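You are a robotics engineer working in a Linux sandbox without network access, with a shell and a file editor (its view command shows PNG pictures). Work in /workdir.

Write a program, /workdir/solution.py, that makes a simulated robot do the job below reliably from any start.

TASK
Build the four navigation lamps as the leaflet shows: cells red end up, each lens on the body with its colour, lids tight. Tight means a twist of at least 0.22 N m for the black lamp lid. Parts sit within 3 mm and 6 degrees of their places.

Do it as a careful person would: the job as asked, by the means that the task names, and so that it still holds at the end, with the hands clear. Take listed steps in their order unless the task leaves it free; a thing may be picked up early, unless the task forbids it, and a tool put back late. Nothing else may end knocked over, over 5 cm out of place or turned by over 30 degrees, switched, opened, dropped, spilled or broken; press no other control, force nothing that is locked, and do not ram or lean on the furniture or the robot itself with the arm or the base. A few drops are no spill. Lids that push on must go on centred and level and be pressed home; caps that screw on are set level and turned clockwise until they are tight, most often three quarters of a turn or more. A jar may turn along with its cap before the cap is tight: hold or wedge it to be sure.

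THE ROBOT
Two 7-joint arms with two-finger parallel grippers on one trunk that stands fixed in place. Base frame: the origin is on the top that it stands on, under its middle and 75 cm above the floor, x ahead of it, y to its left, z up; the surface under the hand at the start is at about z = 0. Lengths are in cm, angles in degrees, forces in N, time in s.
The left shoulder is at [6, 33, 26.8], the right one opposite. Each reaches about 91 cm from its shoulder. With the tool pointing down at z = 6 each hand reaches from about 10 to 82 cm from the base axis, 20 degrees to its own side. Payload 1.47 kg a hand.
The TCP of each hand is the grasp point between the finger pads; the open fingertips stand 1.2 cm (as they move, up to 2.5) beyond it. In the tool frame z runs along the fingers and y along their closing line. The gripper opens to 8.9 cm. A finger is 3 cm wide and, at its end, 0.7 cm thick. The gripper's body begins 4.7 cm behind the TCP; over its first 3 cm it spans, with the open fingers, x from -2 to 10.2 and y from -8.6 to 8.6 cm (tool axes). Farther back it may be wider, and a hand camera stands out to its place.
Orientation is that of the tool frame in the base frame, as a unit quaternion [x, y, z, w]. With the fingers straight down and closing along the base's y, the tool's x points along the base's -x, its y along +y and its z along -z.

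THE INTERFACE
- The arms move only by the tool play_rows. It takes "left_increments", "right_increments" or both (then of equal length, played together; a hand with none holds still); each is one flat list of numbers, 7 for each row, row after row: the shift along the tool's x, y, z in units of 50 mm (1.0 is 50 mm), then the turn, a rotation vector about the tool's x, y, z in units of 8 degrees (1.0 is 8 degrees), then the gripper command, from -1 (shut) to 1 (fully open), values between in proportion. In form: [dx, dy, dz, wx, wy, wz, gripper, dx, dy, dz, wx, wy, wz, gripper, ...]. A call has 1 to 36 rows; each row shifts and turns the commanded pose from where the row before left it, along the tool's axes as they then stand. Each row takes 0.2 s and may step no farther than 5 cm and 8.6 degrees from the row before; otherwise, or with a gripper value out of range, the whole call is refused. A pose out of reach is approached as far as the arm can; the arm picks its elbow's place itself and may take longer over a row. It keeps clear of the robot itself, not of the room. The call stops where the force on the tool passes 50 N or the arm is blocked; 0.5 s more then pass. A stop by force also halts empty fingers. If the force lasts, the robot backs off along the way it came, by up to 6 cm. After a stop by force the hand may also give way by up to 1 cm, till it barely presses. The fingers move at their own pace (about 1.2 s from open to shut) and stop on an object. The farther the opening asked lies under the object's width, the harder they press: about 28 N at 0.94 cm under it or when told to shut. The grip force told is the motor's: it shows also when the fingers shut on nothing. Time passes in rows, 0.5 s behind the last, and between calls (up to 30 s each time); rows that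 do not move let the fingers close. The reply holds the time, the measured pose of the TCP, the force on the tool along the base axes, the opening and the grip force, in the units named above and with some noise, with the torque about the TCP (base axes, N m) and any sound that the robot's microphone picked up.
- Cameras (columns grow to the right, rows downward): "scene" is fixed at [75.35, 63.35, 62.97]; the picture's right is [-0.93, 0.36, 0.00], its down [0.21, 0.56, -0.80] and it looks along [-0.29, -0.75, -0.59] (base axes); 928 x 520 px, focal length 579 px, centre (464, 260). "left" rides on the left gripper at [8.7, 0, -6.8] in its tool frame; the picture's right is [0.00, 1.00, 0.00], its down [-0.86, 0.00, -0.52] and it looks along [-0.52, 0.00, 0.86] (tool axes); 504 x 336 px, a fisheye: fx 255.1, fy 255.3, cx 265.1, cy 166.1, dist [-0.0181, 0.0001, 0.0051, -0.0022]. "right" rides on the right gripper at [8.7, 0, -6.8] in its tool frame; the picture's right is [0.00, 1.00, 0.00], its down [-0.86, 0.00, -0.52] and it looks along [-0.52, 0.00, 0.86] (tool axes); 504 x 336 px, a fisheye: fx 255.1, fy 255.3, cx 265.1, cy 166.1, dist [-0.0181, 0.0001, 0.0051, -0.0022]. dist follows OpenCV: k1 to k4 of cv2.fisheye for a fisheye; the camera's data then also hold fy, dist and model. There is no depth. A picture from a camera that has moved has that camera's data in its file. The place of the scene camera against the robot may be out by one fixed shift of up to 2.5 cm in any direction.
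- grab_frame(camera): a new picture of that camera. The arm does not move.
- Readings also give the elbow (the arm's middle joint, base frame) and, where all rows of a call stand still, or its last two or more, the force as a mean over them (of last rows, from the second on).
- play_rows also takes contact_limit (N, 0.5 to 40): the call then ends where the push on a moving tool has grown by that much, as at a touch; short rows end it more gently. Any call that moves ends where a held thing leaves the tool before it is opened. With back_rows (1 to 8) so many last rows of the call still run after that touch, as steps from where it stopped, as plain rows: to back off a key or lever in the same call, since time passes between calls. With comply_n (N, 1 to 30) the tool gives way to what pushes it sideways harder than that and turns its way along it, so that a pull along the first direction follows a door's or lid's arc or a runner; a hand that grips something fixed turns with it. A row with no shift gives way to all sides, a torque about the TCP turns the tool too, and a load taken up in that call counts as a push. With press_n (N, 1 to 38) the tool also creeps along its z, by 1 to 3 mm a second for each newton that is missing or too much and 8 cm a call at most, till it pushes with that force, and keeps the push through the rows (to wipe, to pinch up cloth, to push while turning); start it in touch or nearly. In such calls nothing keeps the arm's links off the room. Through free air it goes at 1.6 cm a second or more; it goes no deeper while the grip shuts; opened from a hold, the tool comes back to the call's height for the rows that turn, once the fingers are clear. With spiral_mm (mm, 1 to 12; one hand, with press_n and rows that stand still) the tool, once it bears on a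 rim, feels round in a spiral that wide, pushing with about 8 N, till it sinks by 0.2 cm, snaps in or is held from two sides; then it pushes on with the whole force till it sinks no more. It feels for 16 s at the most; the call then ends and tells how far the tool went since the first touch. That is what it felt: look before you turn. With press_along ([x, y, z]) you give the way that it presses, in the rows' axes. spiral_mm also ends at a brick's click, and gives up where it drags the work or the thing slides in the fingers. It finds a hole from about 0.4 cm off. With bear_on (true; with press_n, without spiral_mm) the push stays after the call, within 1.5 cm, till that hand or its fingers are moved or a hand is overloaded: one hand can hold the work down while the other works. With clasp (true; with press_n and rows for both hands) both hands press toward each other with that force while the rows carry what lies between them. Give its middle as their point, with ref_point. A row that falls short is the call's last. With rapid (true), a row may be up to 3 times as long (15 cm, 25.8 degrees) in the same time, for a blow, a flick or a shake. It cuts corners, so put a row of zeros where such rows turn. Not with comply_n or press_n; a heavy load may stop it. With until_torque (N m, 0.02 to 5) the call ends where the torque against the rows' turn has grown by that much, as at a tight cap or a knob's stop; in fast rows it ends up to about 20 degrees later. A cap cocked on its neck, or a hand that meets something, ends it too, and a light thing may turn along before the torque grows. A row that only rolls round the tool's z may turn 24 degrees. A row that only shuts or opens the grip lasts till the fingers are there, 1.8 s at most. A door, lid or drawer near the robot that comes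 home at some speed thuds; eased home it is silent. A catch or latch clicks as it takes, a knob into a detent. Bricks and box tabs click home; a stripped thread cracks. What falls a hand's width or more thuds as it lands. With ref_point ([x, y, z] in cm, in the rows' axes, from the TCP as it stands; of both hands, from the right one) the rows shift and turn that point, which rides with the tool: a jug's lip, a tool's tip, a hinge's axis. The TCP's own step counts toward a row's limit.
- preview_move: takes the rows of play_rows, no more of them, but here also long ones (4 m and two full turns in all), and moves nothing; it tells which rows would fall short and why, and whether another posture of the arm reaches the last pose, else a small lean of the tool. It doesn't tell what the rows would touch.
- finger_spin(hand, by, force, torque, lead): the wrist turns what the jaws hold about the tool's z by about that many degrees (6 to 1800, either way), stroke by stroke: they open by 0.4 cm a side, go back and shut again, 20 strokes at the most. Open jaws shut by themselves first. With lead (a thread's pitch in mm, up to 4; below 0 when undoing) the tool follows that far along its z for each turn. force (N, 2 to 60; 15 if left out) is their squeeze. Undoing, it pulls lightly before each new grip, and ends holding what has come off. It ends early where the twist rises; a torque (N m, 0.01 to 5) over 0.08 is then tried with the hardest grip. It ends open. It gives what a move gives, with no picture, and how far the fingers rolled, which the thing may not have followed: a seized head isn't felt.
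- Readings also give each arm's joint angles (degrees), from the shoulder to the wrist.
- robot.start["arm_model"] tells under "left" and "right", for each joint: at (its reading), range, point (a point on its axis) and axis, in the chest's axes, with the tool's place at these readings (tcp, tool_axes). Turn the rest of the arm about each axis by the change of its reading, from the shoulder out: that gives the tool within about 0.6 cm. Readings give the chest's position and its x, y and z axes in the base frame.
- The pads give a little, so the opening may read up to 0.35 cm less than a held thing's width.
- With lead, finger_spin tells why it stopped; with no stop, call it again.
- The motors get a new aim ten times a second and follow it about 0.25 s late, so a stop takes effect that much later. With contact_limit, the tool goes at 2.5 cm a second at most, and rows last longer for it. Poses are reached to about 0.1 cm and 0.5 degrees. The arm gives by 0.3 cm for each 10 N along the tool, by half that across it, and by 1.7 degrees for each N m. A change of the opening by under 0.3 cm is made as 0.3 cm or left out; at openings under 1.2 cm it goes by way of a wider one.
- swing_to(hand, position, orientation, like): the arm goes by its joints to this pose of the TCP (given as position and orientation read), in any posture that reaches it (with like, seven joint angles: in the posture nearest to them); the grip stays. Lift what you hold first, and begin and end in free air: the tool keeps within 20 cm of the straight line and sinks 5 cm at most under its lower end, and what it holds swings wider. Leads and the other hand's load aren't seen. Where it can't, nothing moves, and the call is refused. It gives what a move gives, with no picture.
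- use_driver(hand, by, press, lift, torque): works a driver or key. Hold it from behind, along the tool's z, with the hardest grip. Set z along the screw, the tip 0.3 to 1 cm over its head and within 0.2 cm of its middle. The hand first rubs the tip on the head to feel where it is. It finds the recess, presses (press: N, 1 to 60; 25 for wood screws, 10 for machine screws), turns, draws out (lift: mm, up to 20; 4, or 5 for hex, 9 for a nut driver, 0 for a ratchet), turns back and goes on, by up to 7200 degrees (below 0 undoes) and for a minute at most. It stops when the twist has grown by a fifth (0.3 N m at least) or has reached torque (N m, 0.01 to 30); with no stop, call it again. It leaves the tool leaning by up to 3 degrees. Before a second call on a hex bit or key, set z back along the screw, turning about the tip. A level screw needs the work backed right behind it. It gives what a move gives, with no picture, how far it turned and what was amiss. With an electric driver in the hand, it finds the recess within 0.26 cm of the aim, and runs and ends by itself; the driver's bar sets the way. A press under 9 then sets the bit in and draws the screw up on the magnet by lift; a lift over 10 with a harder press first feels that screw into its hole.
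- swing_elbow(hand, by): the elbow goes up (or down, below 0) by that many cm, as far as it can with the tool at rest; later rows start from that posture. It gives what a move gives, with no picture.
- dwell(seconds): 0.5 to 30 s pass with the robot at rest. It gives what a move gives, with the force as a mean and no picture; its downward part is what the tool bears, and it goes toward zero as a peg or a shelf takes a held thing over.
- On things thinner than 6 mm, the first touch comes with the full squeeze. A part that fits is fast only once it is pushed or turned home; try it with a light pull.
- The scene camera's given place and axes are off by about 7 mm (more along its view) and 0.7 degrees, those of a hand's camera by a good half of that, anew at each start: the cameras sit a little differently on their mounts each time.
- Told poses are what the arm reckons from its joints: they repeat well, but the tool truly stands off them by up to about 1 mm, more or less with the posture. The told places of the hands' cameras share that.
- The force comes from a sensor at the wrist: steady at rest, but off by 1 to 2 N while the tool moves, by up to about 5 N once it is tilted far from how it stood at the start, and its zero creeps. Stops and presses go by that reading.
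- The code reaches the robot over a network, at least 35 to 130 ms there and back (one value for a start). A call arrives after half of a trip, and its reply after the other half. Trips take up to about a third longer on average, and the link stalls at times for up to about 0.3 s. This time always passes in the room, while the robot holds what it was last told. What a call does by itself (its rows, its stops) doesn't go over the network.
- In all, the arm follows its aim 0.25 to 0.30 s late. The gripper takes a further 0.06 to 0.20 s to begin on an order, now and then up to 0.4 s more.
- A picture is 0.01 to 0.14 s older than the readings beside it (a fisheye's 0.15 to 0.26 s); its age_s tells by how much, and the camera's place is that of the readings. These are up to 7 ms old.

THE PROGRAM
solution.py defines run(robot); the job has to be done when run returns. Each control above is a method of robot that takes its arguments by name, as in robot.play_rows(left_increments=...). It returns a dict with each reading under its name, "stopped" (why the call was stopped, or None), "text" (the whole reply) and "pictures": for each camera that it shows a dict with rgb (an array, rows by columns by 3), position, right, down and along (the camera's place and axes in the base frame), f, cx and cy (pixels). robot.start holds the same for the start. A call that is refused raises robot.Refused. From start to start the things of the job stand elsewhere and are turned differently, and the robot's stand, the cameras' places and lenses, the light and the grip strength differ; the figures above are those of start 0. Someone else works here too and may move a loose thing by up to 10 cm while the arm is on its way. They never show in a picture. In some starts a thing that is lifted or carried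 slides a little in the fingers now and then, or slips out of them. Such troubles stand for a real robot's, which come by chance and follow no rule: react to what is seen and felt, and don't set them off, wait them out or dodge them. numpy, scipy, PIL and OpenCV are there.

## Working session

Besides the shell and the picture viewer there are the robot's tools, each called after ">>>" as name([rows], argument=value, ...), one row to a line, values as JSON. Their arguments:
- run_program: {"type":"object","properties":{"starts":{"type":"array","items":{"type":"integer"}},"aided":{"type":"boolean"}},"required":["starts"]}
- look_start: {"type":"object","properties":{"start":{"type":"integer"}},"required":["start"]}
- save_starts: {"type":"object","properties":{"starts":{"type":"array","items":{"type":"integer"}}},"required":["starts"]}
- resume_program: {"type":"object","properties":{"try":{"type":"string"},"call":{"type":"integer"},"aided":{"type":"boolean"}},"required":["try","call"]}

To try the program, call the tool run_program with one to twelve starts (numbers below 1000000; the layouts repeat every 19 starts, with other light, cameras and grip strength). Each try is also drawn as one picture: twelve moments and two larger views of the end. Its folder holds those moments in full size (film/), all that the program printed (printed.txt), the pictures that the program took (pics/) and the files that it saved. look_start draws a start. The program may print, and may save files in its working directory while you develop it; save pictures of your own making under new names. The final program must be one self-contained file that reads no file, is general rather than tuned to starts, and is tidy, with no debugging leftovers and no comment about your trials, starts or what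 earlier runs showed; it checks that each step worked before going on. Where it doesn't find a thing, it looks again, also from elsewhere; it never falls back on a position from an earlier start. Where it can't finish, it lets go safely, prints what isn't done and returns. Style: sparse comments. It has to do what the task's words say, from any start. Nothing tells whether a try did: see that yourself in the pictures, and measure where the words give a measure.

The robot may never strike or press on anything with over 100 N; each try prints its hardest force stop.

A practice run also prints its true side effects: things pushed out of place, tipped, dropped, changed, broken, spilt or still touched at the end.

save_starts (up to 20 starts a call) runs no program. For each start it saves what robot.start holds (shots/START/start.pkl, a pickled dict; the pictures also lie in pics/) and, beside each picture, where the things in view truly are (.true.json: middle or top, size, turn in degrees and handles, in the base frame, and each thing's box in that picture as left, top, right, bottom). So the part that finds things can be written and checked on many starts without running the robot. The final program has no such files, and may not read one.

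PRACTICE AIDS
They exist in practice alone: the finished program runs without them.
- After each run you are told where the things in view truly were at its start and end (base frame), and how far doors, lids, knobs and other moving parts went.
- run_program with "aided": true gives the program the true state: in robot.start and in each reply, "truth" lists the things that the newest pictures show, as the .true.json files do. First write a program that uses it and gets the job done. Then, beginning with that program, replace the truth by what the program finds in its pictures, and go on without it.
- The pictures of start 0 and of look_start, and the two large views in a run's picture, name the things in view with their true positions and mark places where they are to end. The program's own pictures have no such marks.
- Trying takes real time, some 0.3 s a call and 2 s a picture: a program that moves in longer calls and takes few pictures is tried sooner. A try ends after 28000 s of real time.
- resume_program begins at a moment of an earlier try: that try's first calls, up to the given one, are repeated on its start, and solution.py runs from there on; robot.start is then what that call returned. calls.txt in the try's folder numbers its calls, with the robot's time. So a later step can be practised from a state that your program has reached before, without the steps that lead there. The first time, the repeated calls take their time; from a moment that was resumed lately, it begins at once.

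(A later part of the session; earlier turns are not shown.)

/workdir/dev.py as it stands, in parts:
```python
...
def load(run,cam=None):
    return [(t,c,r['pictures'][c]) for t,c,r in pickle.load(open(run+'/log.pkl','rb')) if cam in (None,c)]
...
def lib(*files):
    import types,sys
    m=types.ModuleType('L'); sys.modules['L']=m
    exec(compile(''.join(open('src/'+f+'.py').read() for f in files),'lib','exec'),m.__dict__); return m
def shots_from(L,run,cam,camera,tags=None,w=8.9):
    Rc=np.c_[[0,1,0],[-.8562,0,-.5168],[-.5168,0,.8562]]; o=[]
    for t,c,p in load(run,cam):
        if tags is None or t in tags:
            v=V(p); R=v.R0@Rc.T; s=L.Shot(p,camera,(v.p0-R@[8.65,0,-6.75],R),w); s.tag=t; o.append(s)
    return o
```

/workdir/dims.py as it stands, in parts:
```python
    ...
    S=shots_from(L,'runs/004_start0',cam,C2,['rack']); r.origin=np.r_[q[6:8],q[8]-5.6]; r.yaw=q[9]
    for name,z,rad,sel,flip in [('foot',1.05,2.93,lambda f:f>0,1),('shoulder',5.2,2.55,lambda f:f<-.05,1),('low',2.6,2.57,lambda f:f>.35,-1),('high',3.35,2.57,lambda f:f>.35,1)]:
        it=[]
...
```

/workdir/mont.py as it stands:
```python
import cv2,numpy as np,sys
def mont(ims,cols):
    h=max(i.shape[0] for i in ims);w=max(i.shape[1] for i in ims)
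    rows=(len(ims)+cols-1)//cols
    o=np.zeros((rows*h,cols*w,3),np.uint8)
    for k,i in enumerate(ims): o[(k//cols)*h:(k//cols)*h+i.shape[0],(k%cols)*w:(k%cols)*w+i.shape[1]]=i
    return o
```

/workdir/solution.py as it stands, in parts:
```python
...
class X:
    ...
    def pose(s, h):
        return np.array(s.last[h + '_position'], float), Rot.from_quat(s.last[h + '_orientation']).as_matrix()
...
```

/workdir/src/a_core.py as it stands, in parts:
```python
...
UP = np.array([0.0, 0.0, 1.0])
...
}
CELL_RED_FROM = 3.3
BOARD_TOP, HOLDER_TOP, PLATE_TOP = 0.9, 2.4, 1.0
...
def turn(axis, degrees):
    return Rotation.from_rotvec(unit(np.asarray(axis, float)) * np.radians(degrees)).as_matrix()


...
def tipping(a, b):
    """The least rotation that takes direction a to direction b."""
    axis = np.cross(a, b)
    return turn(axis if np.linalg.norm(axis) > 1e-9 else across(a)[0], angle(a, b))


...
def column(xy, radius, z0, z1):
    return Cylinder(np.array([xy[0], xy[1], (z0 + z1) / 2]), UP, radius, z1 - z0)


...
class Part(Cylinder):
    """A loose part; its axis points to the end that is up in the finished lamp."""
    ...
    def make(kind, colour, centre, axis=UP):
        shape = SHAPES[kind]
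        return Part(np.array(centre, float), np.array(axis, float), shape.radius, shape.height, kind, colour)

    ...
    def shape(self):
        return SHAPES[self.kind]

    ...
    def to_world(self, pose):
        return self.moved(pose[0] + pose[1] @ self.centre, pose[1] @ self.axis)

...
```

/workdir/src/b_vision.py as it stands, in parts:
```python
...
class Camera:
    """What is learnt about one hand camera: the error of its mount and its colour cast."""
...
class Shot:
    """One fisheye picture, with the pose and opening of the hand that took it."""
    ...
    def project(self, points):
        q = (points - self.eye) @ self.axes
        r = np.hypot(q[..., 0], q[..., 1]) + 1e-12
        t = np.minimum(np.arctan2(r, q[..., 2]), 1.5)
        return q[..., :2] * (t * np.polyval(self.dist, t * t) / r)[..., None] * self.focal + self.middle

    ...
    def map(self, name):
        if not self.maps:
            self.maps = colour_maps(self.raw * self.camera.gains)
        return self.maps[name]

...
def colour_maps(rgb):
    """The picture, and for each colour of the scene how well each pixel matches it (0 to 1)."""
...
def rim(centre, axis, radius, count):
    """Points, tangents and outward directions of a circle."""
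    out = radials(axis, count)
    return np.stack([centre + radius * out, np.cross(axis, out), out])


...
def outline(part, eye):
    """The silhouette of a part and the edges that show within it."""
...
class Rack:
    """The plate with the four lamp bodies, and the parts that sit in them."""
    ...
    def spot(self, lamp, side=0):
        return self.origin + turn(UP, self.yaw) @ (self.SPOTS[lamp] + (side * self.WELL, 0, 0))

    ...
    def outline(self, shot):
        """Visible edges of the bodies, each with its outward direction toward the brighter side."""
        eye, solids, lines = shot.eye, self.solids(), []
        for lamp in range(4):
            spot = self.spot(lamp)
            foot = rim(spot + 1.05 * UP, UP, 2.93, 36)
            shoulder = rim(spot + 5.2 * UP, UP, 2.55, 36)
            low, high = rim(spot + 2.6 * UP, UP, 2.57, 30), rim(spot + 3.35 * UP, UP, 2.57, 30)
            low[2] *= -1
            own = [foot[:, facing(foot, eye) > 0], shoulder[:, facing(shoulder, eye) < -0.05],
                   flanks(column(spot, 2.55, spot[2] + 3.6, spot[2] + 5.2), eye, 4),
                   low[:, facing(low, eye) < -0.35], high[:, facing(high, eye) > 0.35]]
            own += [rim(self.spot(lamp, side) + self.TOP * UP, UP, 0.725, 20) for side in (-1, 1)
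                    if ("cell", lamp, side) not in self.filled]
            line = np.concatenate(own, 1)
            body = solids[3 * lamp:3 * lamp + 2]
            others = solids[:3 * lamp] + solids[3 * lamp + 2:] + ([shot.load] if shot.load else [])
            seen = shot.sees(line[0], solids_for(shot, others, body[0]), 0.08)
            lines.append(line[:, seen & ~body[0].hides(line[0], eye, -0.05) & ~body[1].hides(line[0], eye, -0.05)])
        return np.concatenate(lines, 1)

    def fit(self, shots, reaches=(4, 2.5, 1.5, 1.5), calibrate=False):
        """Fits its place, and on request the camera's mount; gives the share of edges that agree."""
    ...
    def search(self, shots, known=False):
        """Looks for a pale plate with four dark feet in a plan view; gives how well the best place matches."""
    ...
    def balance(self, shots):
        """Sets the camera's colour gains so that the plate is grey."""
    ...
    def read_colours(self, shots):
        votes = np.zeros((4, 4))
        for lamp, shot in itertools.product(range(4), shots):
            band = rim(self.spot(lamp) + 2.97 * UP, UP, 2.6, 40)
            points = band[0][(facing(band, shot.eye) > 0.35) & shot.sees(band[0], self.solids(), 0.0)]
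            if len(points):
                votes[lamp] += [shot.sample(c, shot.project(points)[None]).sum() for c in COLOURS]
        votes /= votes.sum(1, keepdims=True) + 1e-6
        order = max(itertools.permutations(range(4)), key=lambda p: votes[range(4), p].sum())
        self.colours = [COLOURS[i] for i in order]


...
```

```bash
cd /workdir && python - <<'E'
import re
s=open('src/b_vision.py').read()
s=s.replace("rim(spot + 1.05 * UP, UP, 2.93, 36)","rim(spot + 1.17 * UP, UP, 2.97, 36)").replace("rim(spot + 5.2 * UP, UP, 2.55, 36)","rim(spot + 5.12 * UP, UP, 2.57, 36)")
s=s.replace("rim(spot + 2.6 * UP, UP, 2.57, 30), rim(spot + 3.35 * UP, UP, 2.57, 30)","rim(spot + 2.9 * UP, UP, 2.6, 30), rim(spot + 3.52 * UP, UP, 2.57, 30)")
s=s.replace("column(spot, 2.55, spot[2] + 3.6, spot[2] + 5.2), eye, 4)","column(spot, 2.57, spot[2] + 3.7, spot[2] + 5.1), eye, 4)").replace("2.97 * UP, UP, 2.6, 40","3.2 * UP, UP, 2.6, 40")
open('src/b_vision.py','w').write(s)
s=open('dims.py').read()
s=s.replace("[('foot',1.05,2.93,","[('foot',1.17,2.97,").replace("('shoulder',5.2,2.55,","('shoulder',5.12,2.57,").replace("('low',2.6,2.57,","('low',2.9,2.6,").replace("('high',3.35,2.57,","('high',3.52,2.57,")
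open('dims.py','w').write(s)
E
python dims.py
cat > src/c_arm.py <<'E'


# ---------------------------------------------------------------- the arms

Pose = namedtuple("Pose", "at axes")
DOWN = np.diag([-1.0, 1.0, -1.0])
WIDE = 8.9


def pointing_down(at, yaw, pitch=0.0):
    """At yaw 180 the camera is on the far side; a positive pitch leans the fingers toward it."""
    return Pose(np.array(at, float), turn(UP, yaw) @ DOWN @ turn((0, 1, 0), pitch))


def shifted(pose, by):
    return Pose(pose.at + by, pose.axes)


def at_height(pose, z):
    return shifted(pose, (z - pose.at[2]) * UP)


def wrapped(degrees):
    return (degrees + 180) % 360 - 180


def swing_and_yaw(axes):
    swing = tipping(-UP, axes[:, 2])
    flat = swing.T @ axes @ DOWN
    return Rotation.from_matrix(swing).as_rotvec(), np.degrees(np.arctan2(flat[1, 0], flat[0, 0]))


class Arm:
    def __init__(self, robot, side):
        self.robot, self.side, self.sign = robot, side, 1 if side == "left" else -1
        self.shoulder = np.add(robot.start["arm_model"][side]["point"][1], robot.start["chest position"])
        self.camera, self.opening, self.held, self.aim = Camera(), WIDE, None, None
        self.read(robot.start)

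    def read(self, reply, aim=None):
        """Takes the readings; the commanded pose is kept as long as the arm is seen to be there."""
        side = self.side
        self.pose = Pose(np.array(reply[side + "_position"], float),
                         Rotation.from_quat(reply[side + "_orientation"]).as_matrix())
        self.width, self.force = reply[side + "_gripper_width"], np.array(reply[side + "_contact_force"])
        self.torque, self.joints = np.array(reply[side + "_wrist_torque"]), reply[side + "_joint angles"]
        self.stopped, self.reply = reply["stopped"], reply
        there = (aim is not None and not self.stopped and np.linalg.norm(aim.at - self.pose.at) < 0.3
                 and np.trace(aim.axes.T @ self.pose.axes) > 2.9988)
        self.aim = aim if there else self.pose
        return there

    def from_shoulder(self, pose):
        """The wrist's azimuth and distance from the shoulder."""
        d = pose.at - 27 * pose.axes[:, 2] - self.shoulder
        return np.degrees(np.arctan2(d[1], d[0])), np.linalg.norm(d)

    def bearing(self, pose):
        """How far the wrist is rolled from the middle of its range, anticlockwise from above."""
        return wrapped(swing_and_yaw(pose.axes)[1] - self.from_shoulder(pose)[0] - 180)

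    def facing(self, at, bearing, pitch=0.0):
        return pointing_down(at, self.from_shoulder(Pose(np.array(at, float), DOWN))[0] + 180 + bearing, pitch)

    def strain(self, pose):
        """Grows from zero as a pose nears the limits of the arm."""
        reach = self.from_shoulder(pose)[1]
        return max(reach - 66, 0) / 3 + max(27 - reach, 0) / 3 + max(abs(self.bearing(pose)) - 110, 0) / 12

    def path(self, goals, step=4.8, roll=8.2):
        """Poses in steps along straight lines through the goals, rolling within the wrist's range."""
        poses = [self.aim]
        bearing = self.sign * self.joints[6]
        bearing += wrapped(self.bearing(self.aim) - bearing)
        for goal in goals:
            start = poses[-1]
            (swing, yaw), end = swing_and_yaw(start.axes), swing_and_yaw(goal.axes)[0]
            spin = self.bearing(goal) - bearing + wrapped(self.from_shoulder(goal)[0] - self.from_shoulder(start)[0])
            bearing = self.bearing(goal)
            turning = np.hypot(1.1 * abs(spin), np.degrees(np.linalg.norm(end - swing)))
            turning += 0.5 * abs(spin) * min(np.linalg.norm(np.cross(swing, end)), 1.0)
            count = int(max(np.linalg.norm(goal.at - start.at) / step, turning / roll)) + 1
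            for t in np.arange(1, count + 1) / count:
                axes = Rotation.from_rotvec(swing + t * (end - swing)).as_matrix() @ turn(UP, yaw + t * spin) @ DOWN
                poses.append(Pose(start.at + t * (goal.at - start.at), axes))
        return poses

    def row(self, shift=(0, 0, 0), spin=(0, 0, 0)):
        grip = np.clip(self.opening / 4.46 - 1, -1, 1)
        return [float(v) for v in (*np.divide(shift, 5), *np.divide(spin, 8), grip)]

    def rows(self, poses):
        return [self.row((b.at - a.at) @ a.axes, np.degrees(Rotation.from_matrix(a.axes.T @ b.axes).as_rotvec()))
                for a, b in zip(poses, poses[1:])]

    def play(self, rows, aim=None, **options):
        return self.read(self.robot.play_rows(**{self.side + "_increments": sum(rows, [])}, **options), aim)

    def go(self, *goals, step=4.8, rest=0, **options):
        """Moves through the goals; tells whether it got there."""
        poses = self.path(goals, step)
        poses += poses[-1:] * rest
        for i in range(0, len(poses) - 1, 36):
            there = self.play(self.rows(poses[i:i + 37]), poses[i:i + 37][-1], **options)
            if self.stopped:
                break
        return there

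    def reaches(self, *goals):
        rows = self.rows(self.path(goals, 25.0, 40.0))
        try:
            return "every row is in reach" in self.robot.preview_move(**{self.side + "_increments": sum(rows, [])})
        except self.robot.Refused:
            return False

    def grip(self, opening):
        self.opening = opening
        self.play([self.row()], self.aim)

    def look(self):
        shot = Shot(self.robot.grab_frame(camera=self.side)["pictures"][self.side], self.camera, self.pose, self.width)
        shot.load = self.held and self.held.to_world(self.pose)
        return shot
E
cat > src/x7.py <<'E'
import pickle
def run(robot):
    arms=[Arm(robot,'right'),Arm(robot,'left')]; log=[]
    def look(a,tag):
        r=robot.grab_frame(camera=a.side); p=r['pictures'][a.side]
        log.append(dict(side=a.side,tag=tag,pic=p,pose=tuple(a.pose),w=a.width,truth=r.get('truth')))
        return Shot(p,a.camera,a.pose,a.width)
    def park(a): a.go(a.facing((40,42*a.sign,26),0))
    park(arms[1])
    for a in arms:
        s=a.sign; S=[]
        for x,y,z,yaw,pitch in [(40,38,25,180,12),(52,36,24,-90,0),(62,28,22,180,10),(52,22,24,90,0),(48,14,24,45,0),(50,8,24,180,0)]:
            ok=a.go(pointing_down((x,y*s,z),yaw*s,pitch),rest=2); S.append(look(a,'survey'))
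            if not ok: print('short',a.side,x,y,a.stopped,a.pose.at)
        r=Rack(); q=r.search(S); R=[]
        for b,z,pitch in [(135,15,0),(45,17,20),(-45,15,0),(-135,17,20)]:
            ok=a.go(a.facing(r.origin+z*UP,b*s,pitch),rest=2); R.append(look(a,'rack'))
            if not ok: print('short',a.side,b,a.stopped,a.pose.at)
        r.balance(R); f=r.fit(R+S[-1:],(8,6,4,3,2,1.5,1.5),True); r.read_colours(R)
        print(a.side,round(q,2),round(f,2),r.origin.round(2),round(r.yaw,2),a.camera.shift.round(2),a.camera.gains.round(2),[c[0] for c in r.colours],a.reply['time_s'],np.round(a.joints))
        a.go(shifted(a.aim,8*UP)); park(a)
    pickle.dump(log,open('log.pkl','wb'))
E
cat src/a_core.py src/b_vision.py src/c_arm.py src/x7.py > solution.py; python -c "import solution"
```

```text
0.6876814365386963 [49.5 -7.   0. ] 3.0 0.46607041358947754
[0.99264705 1.         1.0341463 ]
0.9413659793814433 [ 4.968e+01 -6.694e+00  5.000e-03] 0.89 [ 0.135 -0.138 -0.442] [-0.56 -0.18  0.56] 1.1701760292053223
['white', 'green', 'yellow', 'red']
0.92 [ 0.002  0.009 -0.014] 0.03; 0.93 [-0.013  0.007 -0.029] 0.06; 0.94 [ 0.     0.003 -0.045] 0.01; 0.89 [ 0.01  -0.011 -0.001] 0.03; 0.92 [ 0.007  0.006 -0.025] 0.03; 0.97 [ 0.    -0.006  0.014] -0.03; 
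   foot 533 dr,dz [0.006 0.016] res 0.12
   shoulder 706 dr,dz [ 0.002 -0.013] res 0.17
   low 113 dr,dz [0.035 0.069] res 0.13
   high 125 dr,dz [0.014 0.023] res 0.09
0.667017936706543 [50.  -6.5  0. ] 0.0 0.44374847412109375
[0.9533506 1.        1.0694444]
0.9330985915492958 [ 4.9579e+01 -6.6630e+00  2.3000e-02] 0.92 [ 0.201  0.169 -0.266] [-0.19  0.52  0.01] 0.8219358921051025
['white', 'green', 'yellow', 'red']
0.92 [ 0.008  0.005 -0.016] 0.02; 0.94 [ 0.005  0.002 -0.011] -0.04; 0.89 [-0.005  0.019 -0.015] -0.01; 0.93 [ 0.001 -0.018 -0.014] -0.02; 0.96 [ 0.001 -0.01   0.008] -0.02; 0.98 [-0.019 -0.008  0.025] 0.05; 
   foot 296 dr,dz [-0.008 -0.006] res 0.11
   shoulder 394 dr,dz [-0.001 -0.003] res 0.14
   low 52 dr,dz [0.034 0.05 ] res 0.13
   high 58 dr,dz [-0.007  0.007] res 0.13
```

>>> run_program(starts=[102,103,2,16], aided=true)

```text
start 102: the program ran to its end; ended at 95 s after 45 calls; force stops 0; side effects: none; picture: runs/012_start102/film.png
truly, at the start (base frame, cm): lamp rack middle [57.2, -7.3, 5.5], turned 90.0 degrees; blue cell middle [60.0, -41.5, 3.4], turned 90.0 degrees; blue cell middle [60.0, -36.5, 3.4], turned 90.0 degrees; blue cell middle [60.0, -31.5, 3.4], turned 90.0 degrees; blue cell middle [60.0, -26.5, 3.4], turned 90.0 degrees; blue cell middle [55.0, -41.5, 3.4], turned 90.0 degrees; blue cell middle [55.0, -36.5, 3.4], turned 90.0 degrees; blue cell middle [55.0, -31.5, 3.4], turned 90.0 degrees; blue cell middle [58.1, -22.4, 3.4], turned 85.0 degrees; white led ring middle [49.2, -39.0, 1.6], turned 90.0 degrees; white led ring middle [49.2, -29.0, 1.6], turned 90.0 degrees; white led ring middle [42.7, -39.0, 1.6], turned 90.0 degrees; white led ring middle [38.4, -27.1, 1.2], turned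 -36.0 degrees; yellow lens middle [51.5, 20.0, 3.2], turned 90.0 degrees; white lens middle [40.3, 13.6, 3.2], turned 176.0 degrees; red lens middle [27.5, 28.5, 2.3], turned 53.0 degrees
truly, at the end (base frame, cm): lamp rack middle [57.2, -7.3, 5.5], turned 90.0 degrees; blue cell middle [60.0, -41.5, 3.4], turned 90.0 degrees; blue cell middle [60.0, -36.5, 3.4], turned 90.0 degrees; blue cell middle [60.0, -31.5, 3.4], turned 90.0 degrees; blue cell middle [60.0, -26.5, 3.4], turned 90.0 degrees; blue cell middle [55.0, -41.5, 3.4], turned 90.0 degrees; blue cell middle [55.0, -36.5, 3.4], turned 90.0 degrees; blue cell middle [55.0, -31.5, 3.4], turned 90.0 degrees; blue cell middle [58.1, -22.4, 3.4], turned 85.0 degrees; white led ring middle [49.2, -39.0, 1.6], turned 90.0 degrees; white led ring middle [49.2, -29.0, 1.6], turned 90.0 degrees; white led ring middle [42.7, -39.0, 1.6], turned 90.0 degrees; white led ring middle [38.4, -27.1, 1.2], turned -36.0 degrees; yellow lens middle [51.5, 20.0, 3.2], turned 90.0 degrees; white lens middle [40.3, 13.6, 3.2], turned 176.0 degrees; red lens middle [27.5, 28.5, 2.3], turned 53.0 degrees
right 0.79 0.92 [56.73 -7.21 -0.  ] 89.89 [-0.01 -0.32 -0.03] [0.83 1.   1.14] ['r', 'y', 'g', 'w'] 46.1 [ -11.   44.   49.   78.  -16.   84. -125.]
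short left -135 None [56.8  -7.77 16.73]
left 0.62 0.93 [ 5.661e+01 -7.320e+00  2.000e-02] 89.61 [-0.27 -0.08  0.91] [0.99 1.   1.04] ['r', 'y', 'g', 'w'] 87.6 [  25.   70.   52.   24.  -34.  106. -116.]

start 103: the program ran to its end; ended at 96 s after 45 calls; force stops 0; side effects: none; picture: runs/012_start103/film.png
truly, at the start (base frame, cm): lamp rack middle [60.9, -1.8, 5.5], turned 87.0 degrees; blue cell middle [60.0, -36.5, 3.4], turned 90.0 degrees; blue cell middle [60.0, -31.5, 3.4], turned 90.0 degrees; blue cell middle [60.0, -26.5, 3.4], turned 90.0 degrees; blue cell middle [60.0, -21.5, 3.4], turned 90.0 degrees; blue cell middle [55.0, -36.5, 3.4], turned 90.0 degrees; blue cell middle [55.0, -31.5, 3.4], turned 90.0 degrees; blue cell middle [55.0, -26.5, 3.4], turned 90.0 degrees; blue cell middle [55.0, -21.5, 3.4], turned 90.0 degrees; white led ring middle [49.2, -34.0, 1.6], turned 90.0 degrees; white led ring middle [49.1, -22.2, 1.6], turned -139.0 degrees; white led ring middle [41.7, -17.5, 1.6], turned 29.0 degrees; white led ring middle [42.7, -24.0, 1.6], turned 90.0 degrees; yellow lens middle [51.5, 25.0, 3.2], turned 90.0 degrees; white lens middle [38.9, 12.1, 2.8], turned -44.0 degrees; red lens middle [43.0, 25.0, 3.2], turned 90.0 degrees
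truly, at the end (base frame, cm): lamp rack middle [60.9, -1.8, 5.5], turned 87.0 degrees; blue cell middle [60.0, -36.5, 3.4], turned 90.0 degrees; blue cell middle [60.0, -31.5, 3.4], turned 90.0 degrees; blue cell middle [60.0, -26.5, 3.4], turned 90.0 degrees; blue cell middle [60.0, -21.5, 3.4], turned 90.0 degrees; blue cell middle [55.0, -36.5, 3.4], turned 90.0 degrees; blue cell middle [55.0, -31.5, 3.4], turned 90.0 degrees; blue cell middle [55.0, -26.5, 3.4], turned 90.0 degrees; blue cell middle [55.0, -21.5, 3.4], turned 90.0 degrees; white led ring middle [49.2, -34.0, 1.6], turned 90.0 degrees; white led ring middle [49.1, -22.2, 1.6], turned -139.0 degrees; white led ring middle [41.7, -17.5, 1.6], turned 29.0 degrees; white led ring middle [42.7, -24.0, 1.6], turned 90.0 degrees; yellow lens middle [51.5, 25.0, 3.2], turned 90.0 degrees; white lens middle [38.9, 12.1, 2.8], turned -44.0 degrees; red lens middle [43.0, 25.0, 3.2], turned 90.0 degrees
right 0.8 0.9 [60.35 -1.66  0.07] 87.02 [ 0.15 -0.07 -0.6 ] [0.98 1.   1.03] ['r', 'y', 'g', 'w'] 46.4 [   8.   56.   37.   50.  -15.   95. -129.]
short left -135 None [60.51 -1.95 16.9 ]
left 0.78 0.9 [60.31 -1.76  0.09] 86.96 [-0.08  0.19 -0.29] [0.97 1.   1.05] ['r', 'y', 'g', 'w'] 89.0 [  22.   70.   40.   19.  -24.  107. -124.]

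start 2: the program ran to its end; ended at 96 s after 45 calls; force stops 0; side effects: none; picture: runs/012_start2/film.png
truly, at the start (base frame, cm): lamp rack middle [55.0, -3.2, 5.5], turned 89.0 degrees; blue cell middle [60.0, -36.5, 3.4], turned 90.0 degrees; blue cell middle [60.0, -31.5, 3.4], turned 90.0 degrees; blue cell middle [60.0, -26.5, 3.4], turned 90.0 degrees; blue cell middle [60.0, -21.5, 3.4], turned 90.0 degrees; blue cell middle [55.0, -36.5, 3.4], turned 90.0 degrees; blue cell middle [55.0, -31.5, 3.4], turned 90.0 degrees; blue cell middle [55.0, -26.5, 3.4], turned 90.0 degrees; blue cell middle [55.0, -21.5, 3.4], turned 90.0 degrees; white led ring middle [49.2, -34.0, 1.6], turned 90.0 degrees; white led ring middle [49.2, -24.0, 1.6], turned 90.0 degrees; white led ring middle [33.4, -40.1, 0.7], turned -14.0 degrees; white led ring middle [38.4, -18.5, 1.2], turned -23.0 degrees; yellow lens middle [51.5, 25.0, 3.2], turned 90.0 degrees; white lens middle [43.0, 16.2, 3.2], turned 90.0 degrees; red lens middle [43.0, 25.0, 3.2], turned 90.0 degrees
truly, at the end (base frame, cm): lamp rack middle [55.0, -3.2, 5.5], turned 89.0 degrees; blue cell middle [60.0, -36.5, 3.4], turned 90.0 degrees; blue cell middle [60.0, -31.5, 3.4], turned 90.0 degrees; blue cell middle [60.0, -26.5, 3.4], turned 90.0 degrees; blue cell middle [60.0, -21.5, 3.4], turned 90.0 degrees; blue cell middle [55.0, -36.5, 3.4], turned 90.0 degrees; blue cell middle [55.0, -31.5, 3.4], turned 90.0 degrees; blue cell middle [55.0, -26.5, 3.4], turned 90.0 degrees; blue cell middle [55.0, -21.5, 3.4], turned 90.0 degrees; white led ring middle [49.2, -34.0, 1.6], turned 90.0 degrees; white led ring middle [49.2, -24.0, 1.6], turned 90.0 degrees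; white led ring middle [33.4, -40.1, 0.7], turned -14.0 degrees; white led ring middle [38.4, -18.5, 1.2], turned -23.0 degrees; yellow lens middle [51.5, 25.0, 3.2], turned 90.0 degrees; white lens middle [43.0, 16.2, 3.2], turned 90.0 degrees; red lens middle [43.0, 25.0, 3.2], turned 90.0 degrees
right 0.73 0.92 [54.43 -3.29  0.  ] 88.71 [-0.32  0.21 -1.05] [1.01 1.   1.02] ['r', 'y', 'g', 'w'] 45.9 [ -17.   65.   81.   74.  -45.   96. -110.]
left 0.68 0.92 [54.52 -3.32 -0.  ] 88.68 [ 0.48  0.54 -0.81] [0.99 1.   1.02] ['r', 'y', 'g', 'w'] 88.4 [   6.   54.   50.   61.  -22.   92. -124.]

start 16: the program ran to its end; ended at 95 s after 45 calls; force stops 0; side effects: none; picture: runs/012_start16/film.png
truly, at the start (base frame, cm): lamp rack middle [51.0, -13.0, 5.5], turned 88.0 degrees; blue cell middle [55.0, -46.5, 3.4], turned 90.0 degrees; blue cell middle [55.0, -41.5, 3.4], turned 90.0 degrees; blue cell middle [55.0, -36.5, 3.4], turned 90.0 degrees; blue cell middle [55.0, -31.5, 3.4], turned 90.0 degrees; blue cell middle [50.0, -46.5, 3.4], turned 90.0 degrees; blue cell middle [50.0, -41.5, 3.4], turned 90.0 degrees; blue cell middle [50.0, -36.5, 3.4], turned 90.0 degrees; blue cell middle [43.1, -27.6, 3.4], turned -139.0 degrees; white led ring middle [44.2, -44.0, 1.6], turned 90.0 degrees; white led ring middle [44.2, -34.0, 1.6], turned 90.0 degrees; white led ring middle [27.7, -41.1, 0.7], turned 54.0 degrees; white led ring middle [31.7, -31.3, 0.7], turned 82.0 degrees; yellow lens middle [46.5, 15.0, 3.2], turned 90.0 degrees; white lens middle [26.4, 21.6, 2.3], turned -108.0 degrees; red lens middle [38.0, 15.0, 3.2], turned 90.0 degrees
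truly, at the end (base frame, cm): lamp rack middle [51.0, -13.0, 5.5], turned 88.0 degrees; blue cell middle [55.0, -46.5, 3.4], turned 90.0 degrees; blue cell middle [55.0, -41.5, 3.4], turned 90.0 degrees; blue cell middle [55.0, -36.5, 3.4], turned 90.0 degrees; blue cell middle [55.0, -31.5, 3.4], turned 90.0 degrees; blue cell middle [50.0, -46.5, 3.4], turned 90.0 degrees; blue cell middle [50.0, -41.5, 3.4], turned 90.0 degrees; blue cell middle [50.0, -36.5, 3.4], turned 90.0 degrees; blue cell middle [43.1, -27.6, 3.4], turned -139.0 degrees; white led ring middle [44.2, -44.0, 1.6], turned 90.0 degrees; white led ring middle [44.2, -34.0, 1.6], turned 90.0 degrees; white led ring middle [27.7, -41.1, 0.7], turned 54.0 degrees; white led ring middle [31.7, -31.3, 0.7], turned 82.0 degrees; yellow lens middle [46.5, 15.0, 3.2], turned 90.0 degrees; white lens middle [26.4, 21.6, 2.3], turned -108.0 degrees; red lens middle [38.0, 15.0, 3.2], turned 90.0 degrees
right 0.78 0.93 [ 50.61 -13.06   0.09] 88.07 [-0.05  0.11 -0.39] [0.96 1.   1.06] ['r', 'y', 'g', 'w'] 45.7 [  -2.   20.   23.  102.    6.   74. -140.]
left 0.67 0.93 [ 50.6  -12.98   0.06] 88.04 [ 0.02 -0.34 -0.33] [0.98 1.   1.05] ['r', 'y', 'g', 'w'] 87.1 [  30.   70.   58.   25.  -38.  108. -127.]
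```

```bash
cd /workdir && cat >> dev.py <<'E'
def survey(L,run):
    log=pickle.load(open(run+'/log.pkl','rb')); cams={'left':L.Camera(),'right':L.Camera()}; out={'left':[],'right':[]}
    for e in log:
        s=L.Shot(e['pic'],cams[e['side']],e['pose'],e['w']); s.tag=e['tag']; s.truth=e.get('truth'); out[e['side']].append(s)
    return out
def draw(L,s,parts=(),scale=1,col=(0,255,255)):
    im=cv2.resize(np.ascontiguousarray(s.raw[...,::-1]).astype(np.uint8),None,fx=scale,fy=scale,interpolation=cv2.INTER_CUBIC)
    for p in parts:
        ln=L.outline(p,s.eye)
        for u,v in (s.project(ln[0])+.5)*scale-.5:
            if 0<=u<im.shape[1] and 0<=v<im.shape[0]: im[int(round(v))%im.shape[0],int(round(u))%im.shape[1]]=col
    return im
E
python -c "
from dev import *
L=lib('a_core','b_vision')
S=survey(L,'runs/012_start102')
cv2.imwrite('v/a.png',mont([draw(L,s) for s in S['right'][:8]+S['left'][:8]],4))
print(S['right'][0].truth)
"
```

```text
[{'name': 'lamp rack', 'centre': [57.2, -7.3, 5.5], 'size': [23.0, 21.0, 11.0], 'yaw': 90.0, 'tilt': 0, 'foot_top_z': [0.0, 11.0]}, {'name': 'blue cell', 'centre': [60.0, -41.5, 3.4], 'size': [1.4, 1.4, 5.0], 'yaw': 90.0, 'tilt': 0, 'foot_top_z': [0.9, 5.9]}, {'name': 'blue cell', 'centre': [60.0, -36.5, 3.4], 'size': [1.4, 1.4, 5.0], 'yaw': 90.0, 'tilt': 0, 'foot_top_z': [0.9, 5.9]}, {'name': 'blue cell', 'centre': [60.0, -31.5, 3.4], 'size': [1.4, 1.4, 5.0], 'yaw': 90.0, 'tilt': 0, 'foot_top_z': [0.9, 5.9]}, {'name': 'blue cell', 'centre': [60.0, -26.5, 3.4], 'size': [1.4, 1.4, 5.0], 'yaw': 90.0, 'tilt': 0, 'foot_top_z': [0.9, 5.9]}, {'name': 'blue cell', 'centre': [55.0, -41.5, 3.4], 'size': [1.4, 1.4, 5.0], 'yaw': 90.0, 'tilt': 0, 'foot_top_z': [0.9, 5.9]}, {'name': 'blue cell', 'centre': [55.0, -36.5, 3.4], 'size': [1.4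, 1.4, 5.0], 'yaw': 90.0, 'tilt': 0, 'foot_top_z': [0.9, 5.9]}, {'name': 'blue cell', 'centre': [55.0, -31.5, 3.4], 'size': [1.4, 1.4, 5.0], 'yaw': 90.0, 'tilt': 0, 'foot_top_z': [0.9, 5.9]}, {'name': 'blue cell', 'centre': [58.1, -22.4, 3.4], 'size': [1.4, 1.4, 5.0], 'yaw': 85.0, 'tilt': 0, 'foot_top_z': [0.9, 5.9]}, {'name': 'white led ring', 'centre': [49.2, -39.0, 1.6], 'size': [3.8, 3.8, 1.3], 'yaw': 90.0, 'tilt': 0, 'foot_top_z': [0.9, 2.2]}, {'name': 'white led ring', 'centre': [49.2, -29.0, 1.6], 'size': [3.8, 3.8, 1.3], 'yaw': 90.0, 'tilt': 0, 'foot_top_z': [0.9, 2.2]}, {'name': 'white led ring', 'centre': [42.7, -39.0, 1.6], 'size': [3.8, 3.8, 1.3], 'yaw': 90.0, 'tilt': 0, 'foot_top_z': [0.9, 2.2]}, {'name': 'white led ring', 'centre': [38.4, -27.1, 1.2], 'size': [3.8, 3.8, 1.3], 'yaw': -36.0, 'tilt': 18, 'foot_top_z': [-0.2, 2.7]}, {'name': 'yellow lens', 'centre': [51.5, 20.0, 3.2], 'size': [5.2, 5.2, 4.6], 'yaw': 90.0, 'tilt': 0, 'foot_top_z': [0.9, 5.5]}, {'name': 'white lens', 'centre': [40.3, 13.6, 3.2], 'size': [5.2, 5.2, 4.6], 'yaw': 176.0, 'tilt': 0, 'foot_top_z': [0.9, 5.5]}, {'name': 'red lens', 'centre': [27.5, 28.5, 2.3], 'size': [5.2, 5.2, 4.6], 'yaw': 53.0, 'tilt': 0, 'foot_top_z': [0.0, 4.6]}]
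```

View /workdir/v/a.png

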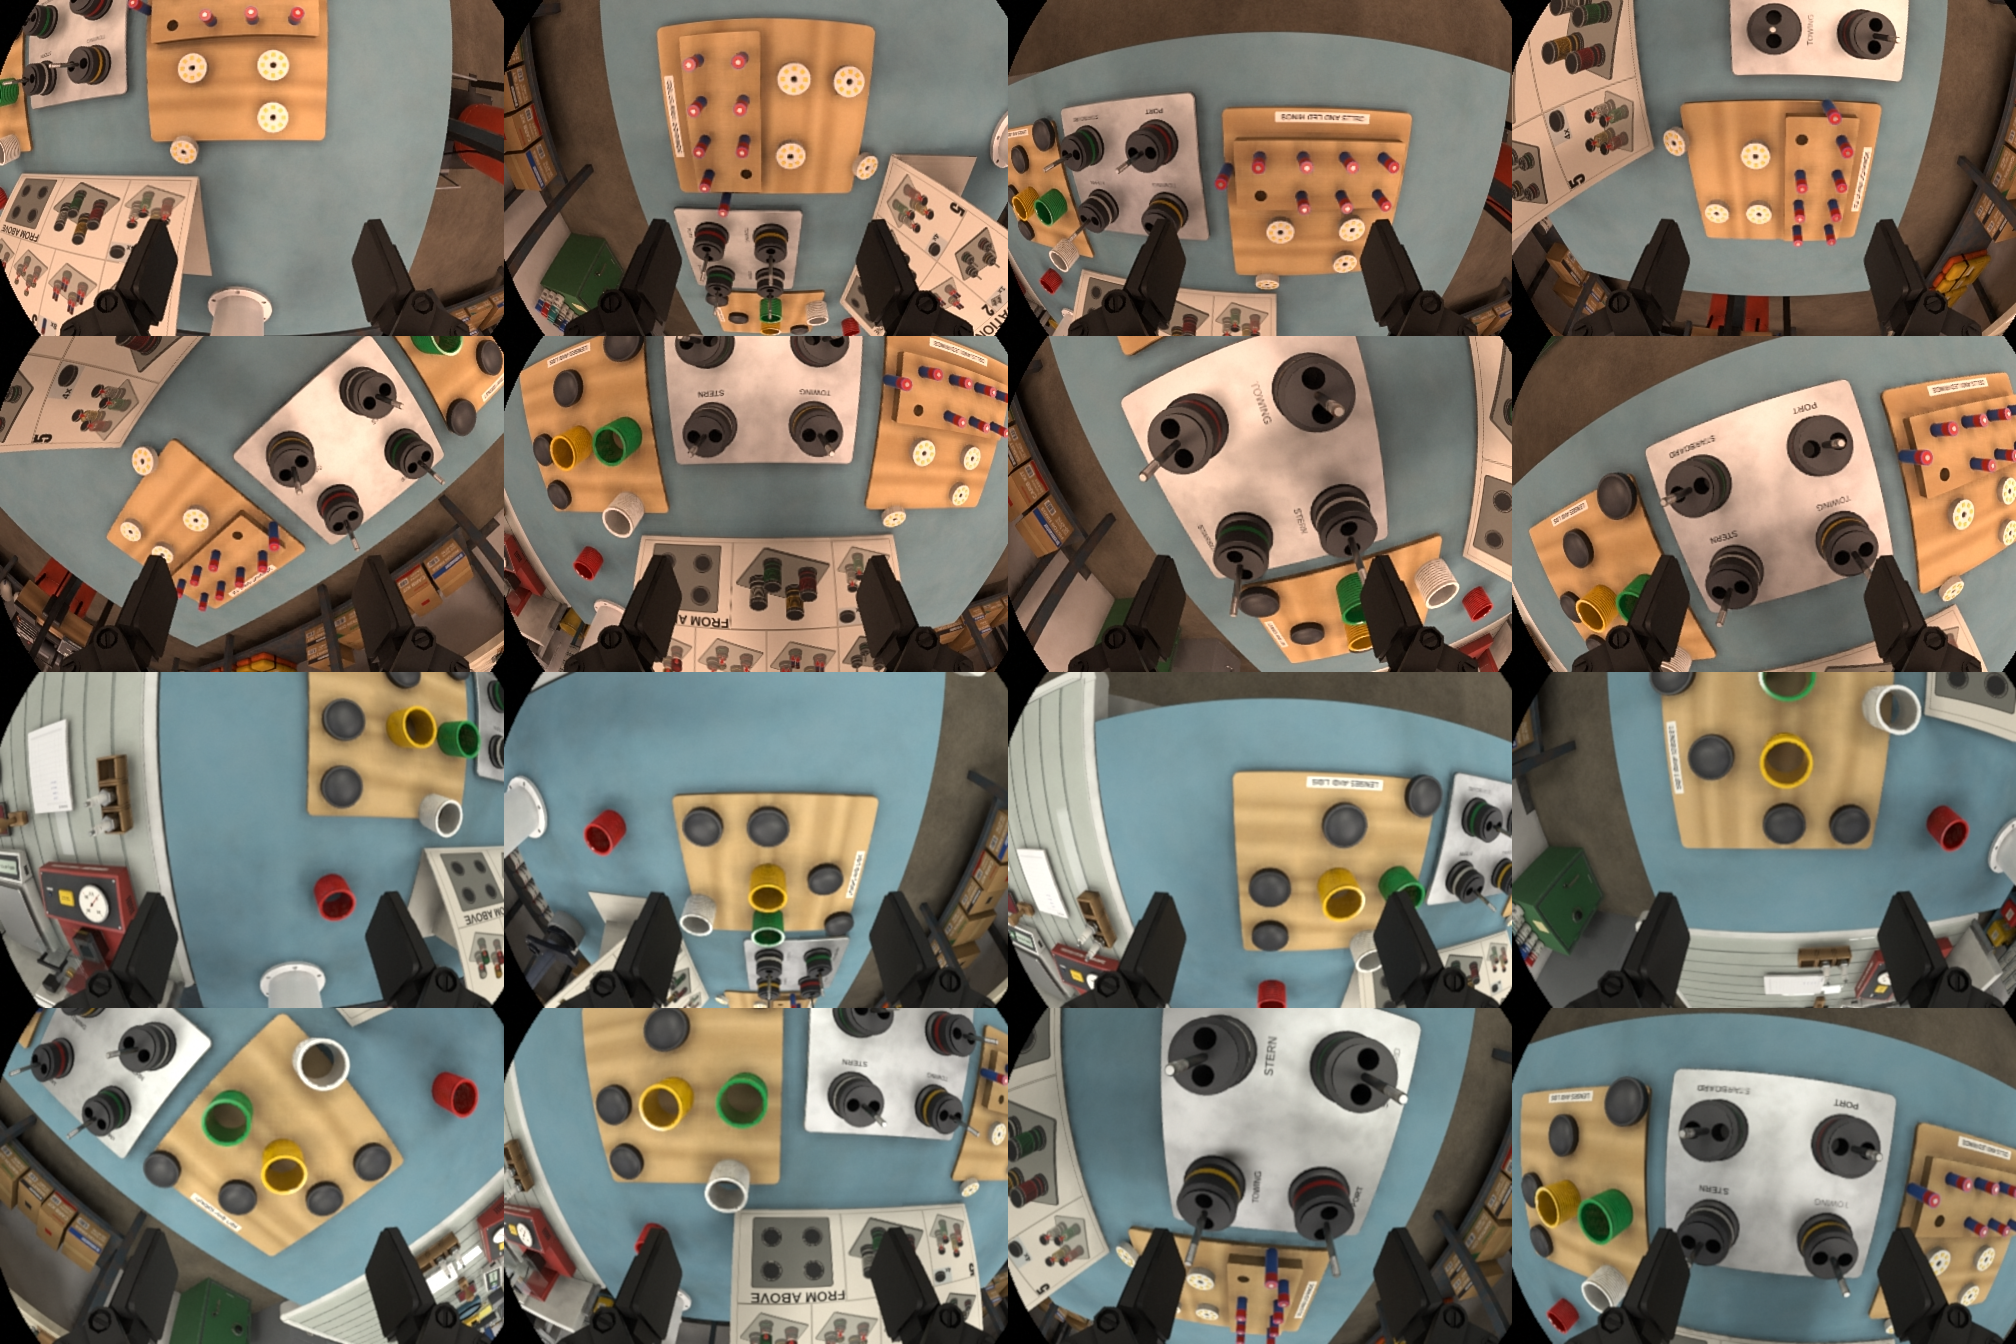

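```bash
cd /workdir && cat >> dev.py <<'E'
def calibrated(L,run):
    S=survey(L,run); racks={}
    for side,sh in S.items():
        r=L.Rack(); r.search([s for s in sh if s.tag=='survey']); R=[s for s in sh if s.tag=='rack']
        r.balance(R); r.fit(R+[sh[5]],(8,6,4,3,2,1.5,1.5),True); r.read_colours(R); racks[side]=r
    return S,racks
def crop(L,s,p,parts=None,size=4.2,out=250):
    c=s.project(p.centre); h=size*s.focal[0]/np.linalg.norm(p.centre-s.eye); k=out/(2*h)
    M=np.array([[k,0,out/2-k*c[0]],[0,k,out/2-k*c[1]]])
    im=cv2.warpAffine(np.ascontiguousarray(s.raw[...,::-1]).astype(np.uint8),M,(out,out),flags=cv2.INTER_CUBIC)
    im=(255*(im/255.)**.75).astype(np.uint8)
    for q in ([p] if parts is None else parts):
        for u in s.project(L.outline(q,s.eye)[0]):
            u=M@np.r_[u,1]; cv2.circle(im,(int(u[0]*8),int(u[1]*8)),6,(255,0,255) if q.colour!='red' else (0,255,0),-1,cv2.LINE_AA,3)
    return im
E
python -c "
from dev import *
L=lib('a_core','b_vision')
c=pickle.load(open('v/cams0.pkl','rb')); C={}
for k in c: C[k]=L.Camera(); C[k].shift,C[k].twist,C[k].gains=c[k]
ims=[]
S=shots_from(L,'runs/005_start0','left',C['left'])
by={s.tag:s for s in S}
for t in ['lid_pre','lid_shut','lid_up','lid_over','lid_spun','lid_done']:
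    s=by[t]; print(t,s.pose[0].round(2))
    p=L.Part.make('lid','black',(by['lid_shut'].pose[0]*(1,1,0)+(0,0,1.5)) if t=='lid_pre' else (55.68,-11.56,10.3) if t in('lid_spun','lid_done') else s.pose[0]-(0,0,2)); ims.append(crop(L,s,p,out=330))
for t in ['lens_pre','lens_shut','lens_up','lens_over','lens_done']:
    s=by[t]; p=L.Part.make('lens','yellow',(by['lens_shut'].pose[0]*(1,1,0)+(0,0,3.2)) if t=='lens_pre' else (55.68,-11.56,7.5) if t=='lens_done' else s.pose[0]-(0,0,2.5)); ims.append(crop(L,s,p,out=330))
S=shots_from(L,'runs/005_start0','right',C['right'])
by={s.tag:s for s in S}
for t in ['ring_pre','ring_shut','ring_up','ring_over']:
    s=by[t]; p=L.Part.make('ring','white',(by['ring_shut'].pose[0]*(1,1,0)+(0,0,1.5)) if t=='ring_pre' else s.pose[0]-(0,0,2)); ims.append(crop(L,s,p,size=3,out=330))
for t in ['cell_at','cell_up','cell_over']:
    s=by[t]; p=L.Part.make('cell','blue',s.pose[0]-(0,0,4.05)); ims.append(crop(L,s,p,size=2.6,out=330))
cv2.imwrite('v/a.png',mont(ims,6))
"
```

```text
lid_pre [46.44 28.91  7.02]
lid_shut [46.48 28.86  3.62]
lid_up [46.48 28.85 17.98]
lid_over [ 55.6  -11.54  14.51]
lid_spun [ 55.69 -11.52  12.72]
lid_done [ 55.7  -11.53  18.01]
```

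View /workdir/v/a.png

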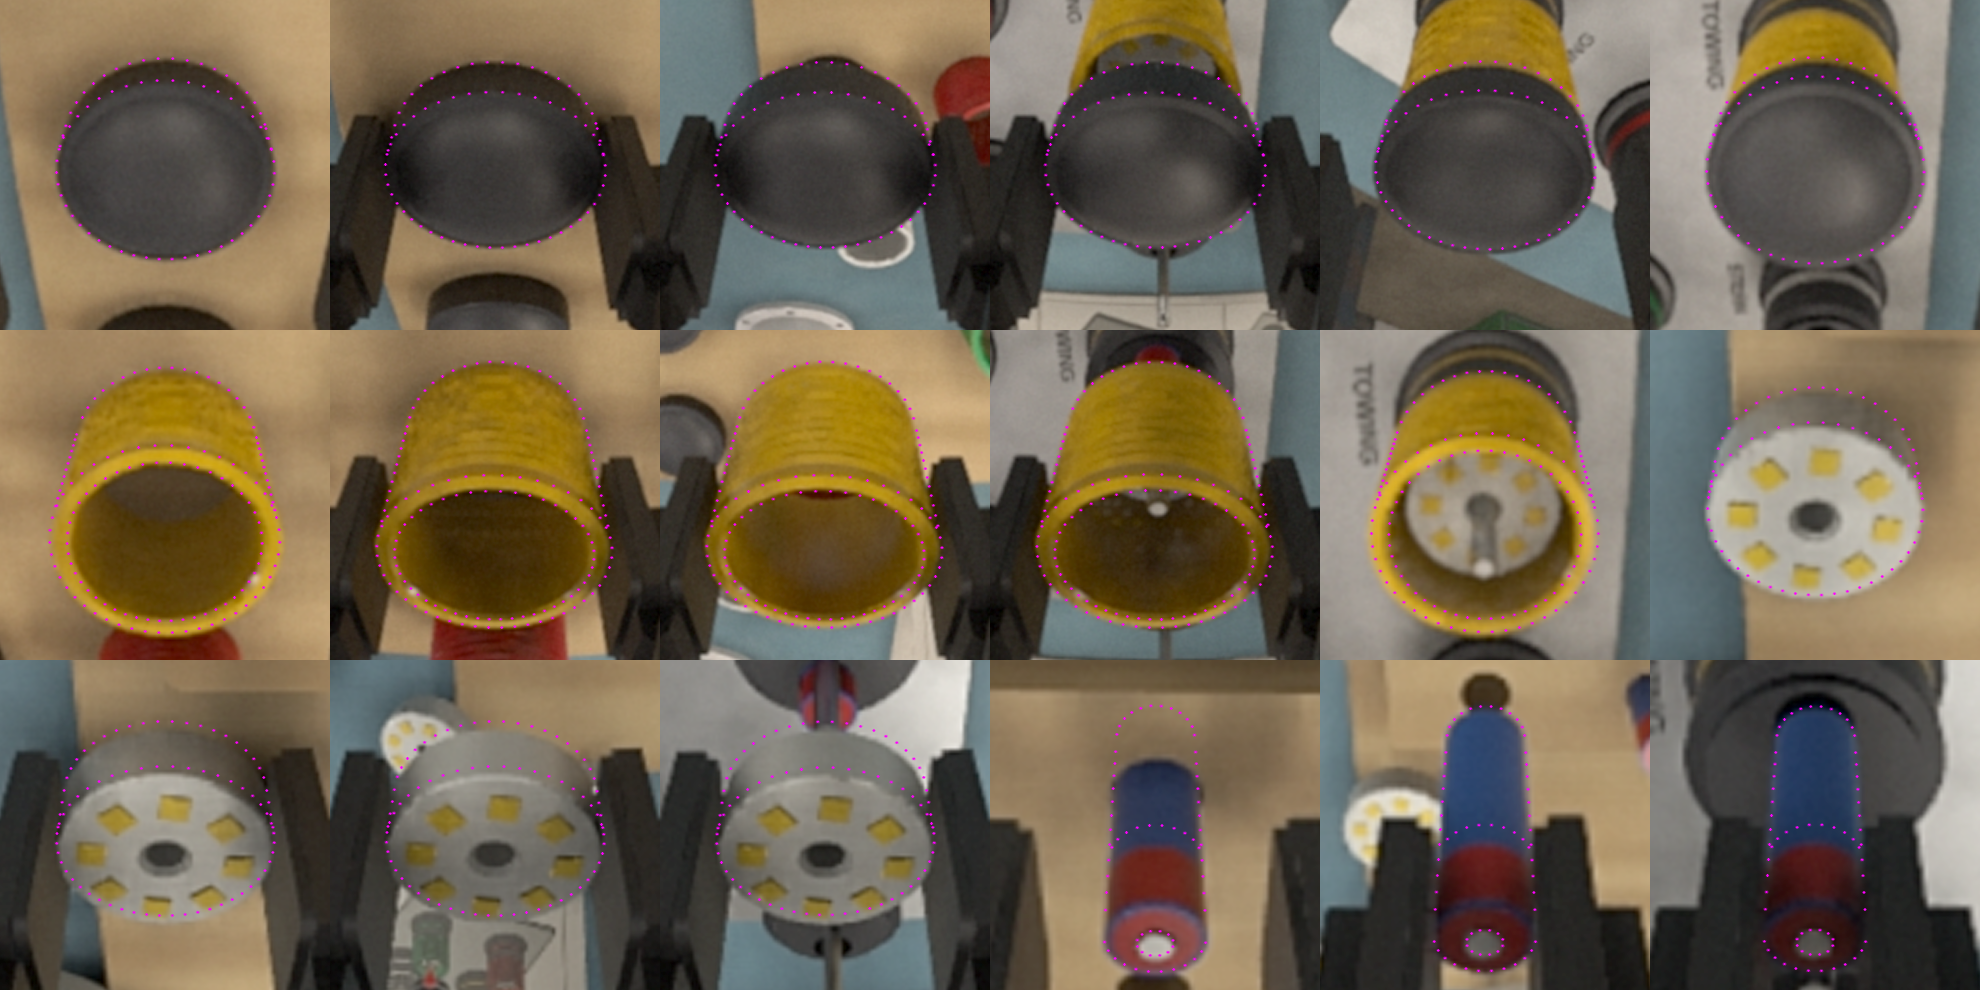

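```bash
cd /workdir && python - <<'E'
s=open('src/b_vision.py').read()
s=s.replace("self.maps = colour_maps(self.raw * self.camera.gains)","self.maps = colour_maps(np.minimum(self.raw * self.camera.gains, 255 * self.camera.gains.min()))")
open('src/b_vision.py','w').write(s)
s=open('src/a_core.py').read()
s=s.replace("CELL_RED_FROM = 3.3","CELL_RED_FROM = 3.6")
open('src/a_core.py','w').write(s)
E
cat > cmap.py <<'E'
from dev import *
import sys
L=lib('a_core','b_vision')
def paint(s):
    o=np.zeros(s.raw.shape)+(90,0,90)
    for n,c in dict(table=(0,110,130),wood=(150,100,50),black=(0,0,0),white=(255,255,255),red=(255,0,0),blue=(0,0,255),green=(0,255,0),yellow=(255,255,0)).items():
        m=s.map(n)[...,None]; o=o*(1-m)+m*c
    return o[...,::-1].astype(np.uint8)
if __name__=='__main__':
    ims=[]
    for run in sys.argv[1:]:
        S,_=calibrated(L,run)
        for s in [S['right'][1],S['left'][4]]: ims+=[s.map('rgb')[...,::-1].astype(np.uint8),paint(s)]
    cv2.imwrite('v/a.png',mont(ims,4))
E
python cmap.py runs/012_start102 runs/012_start103 runs/012_start2 runs/012_start16
```

```text
(no output)
```

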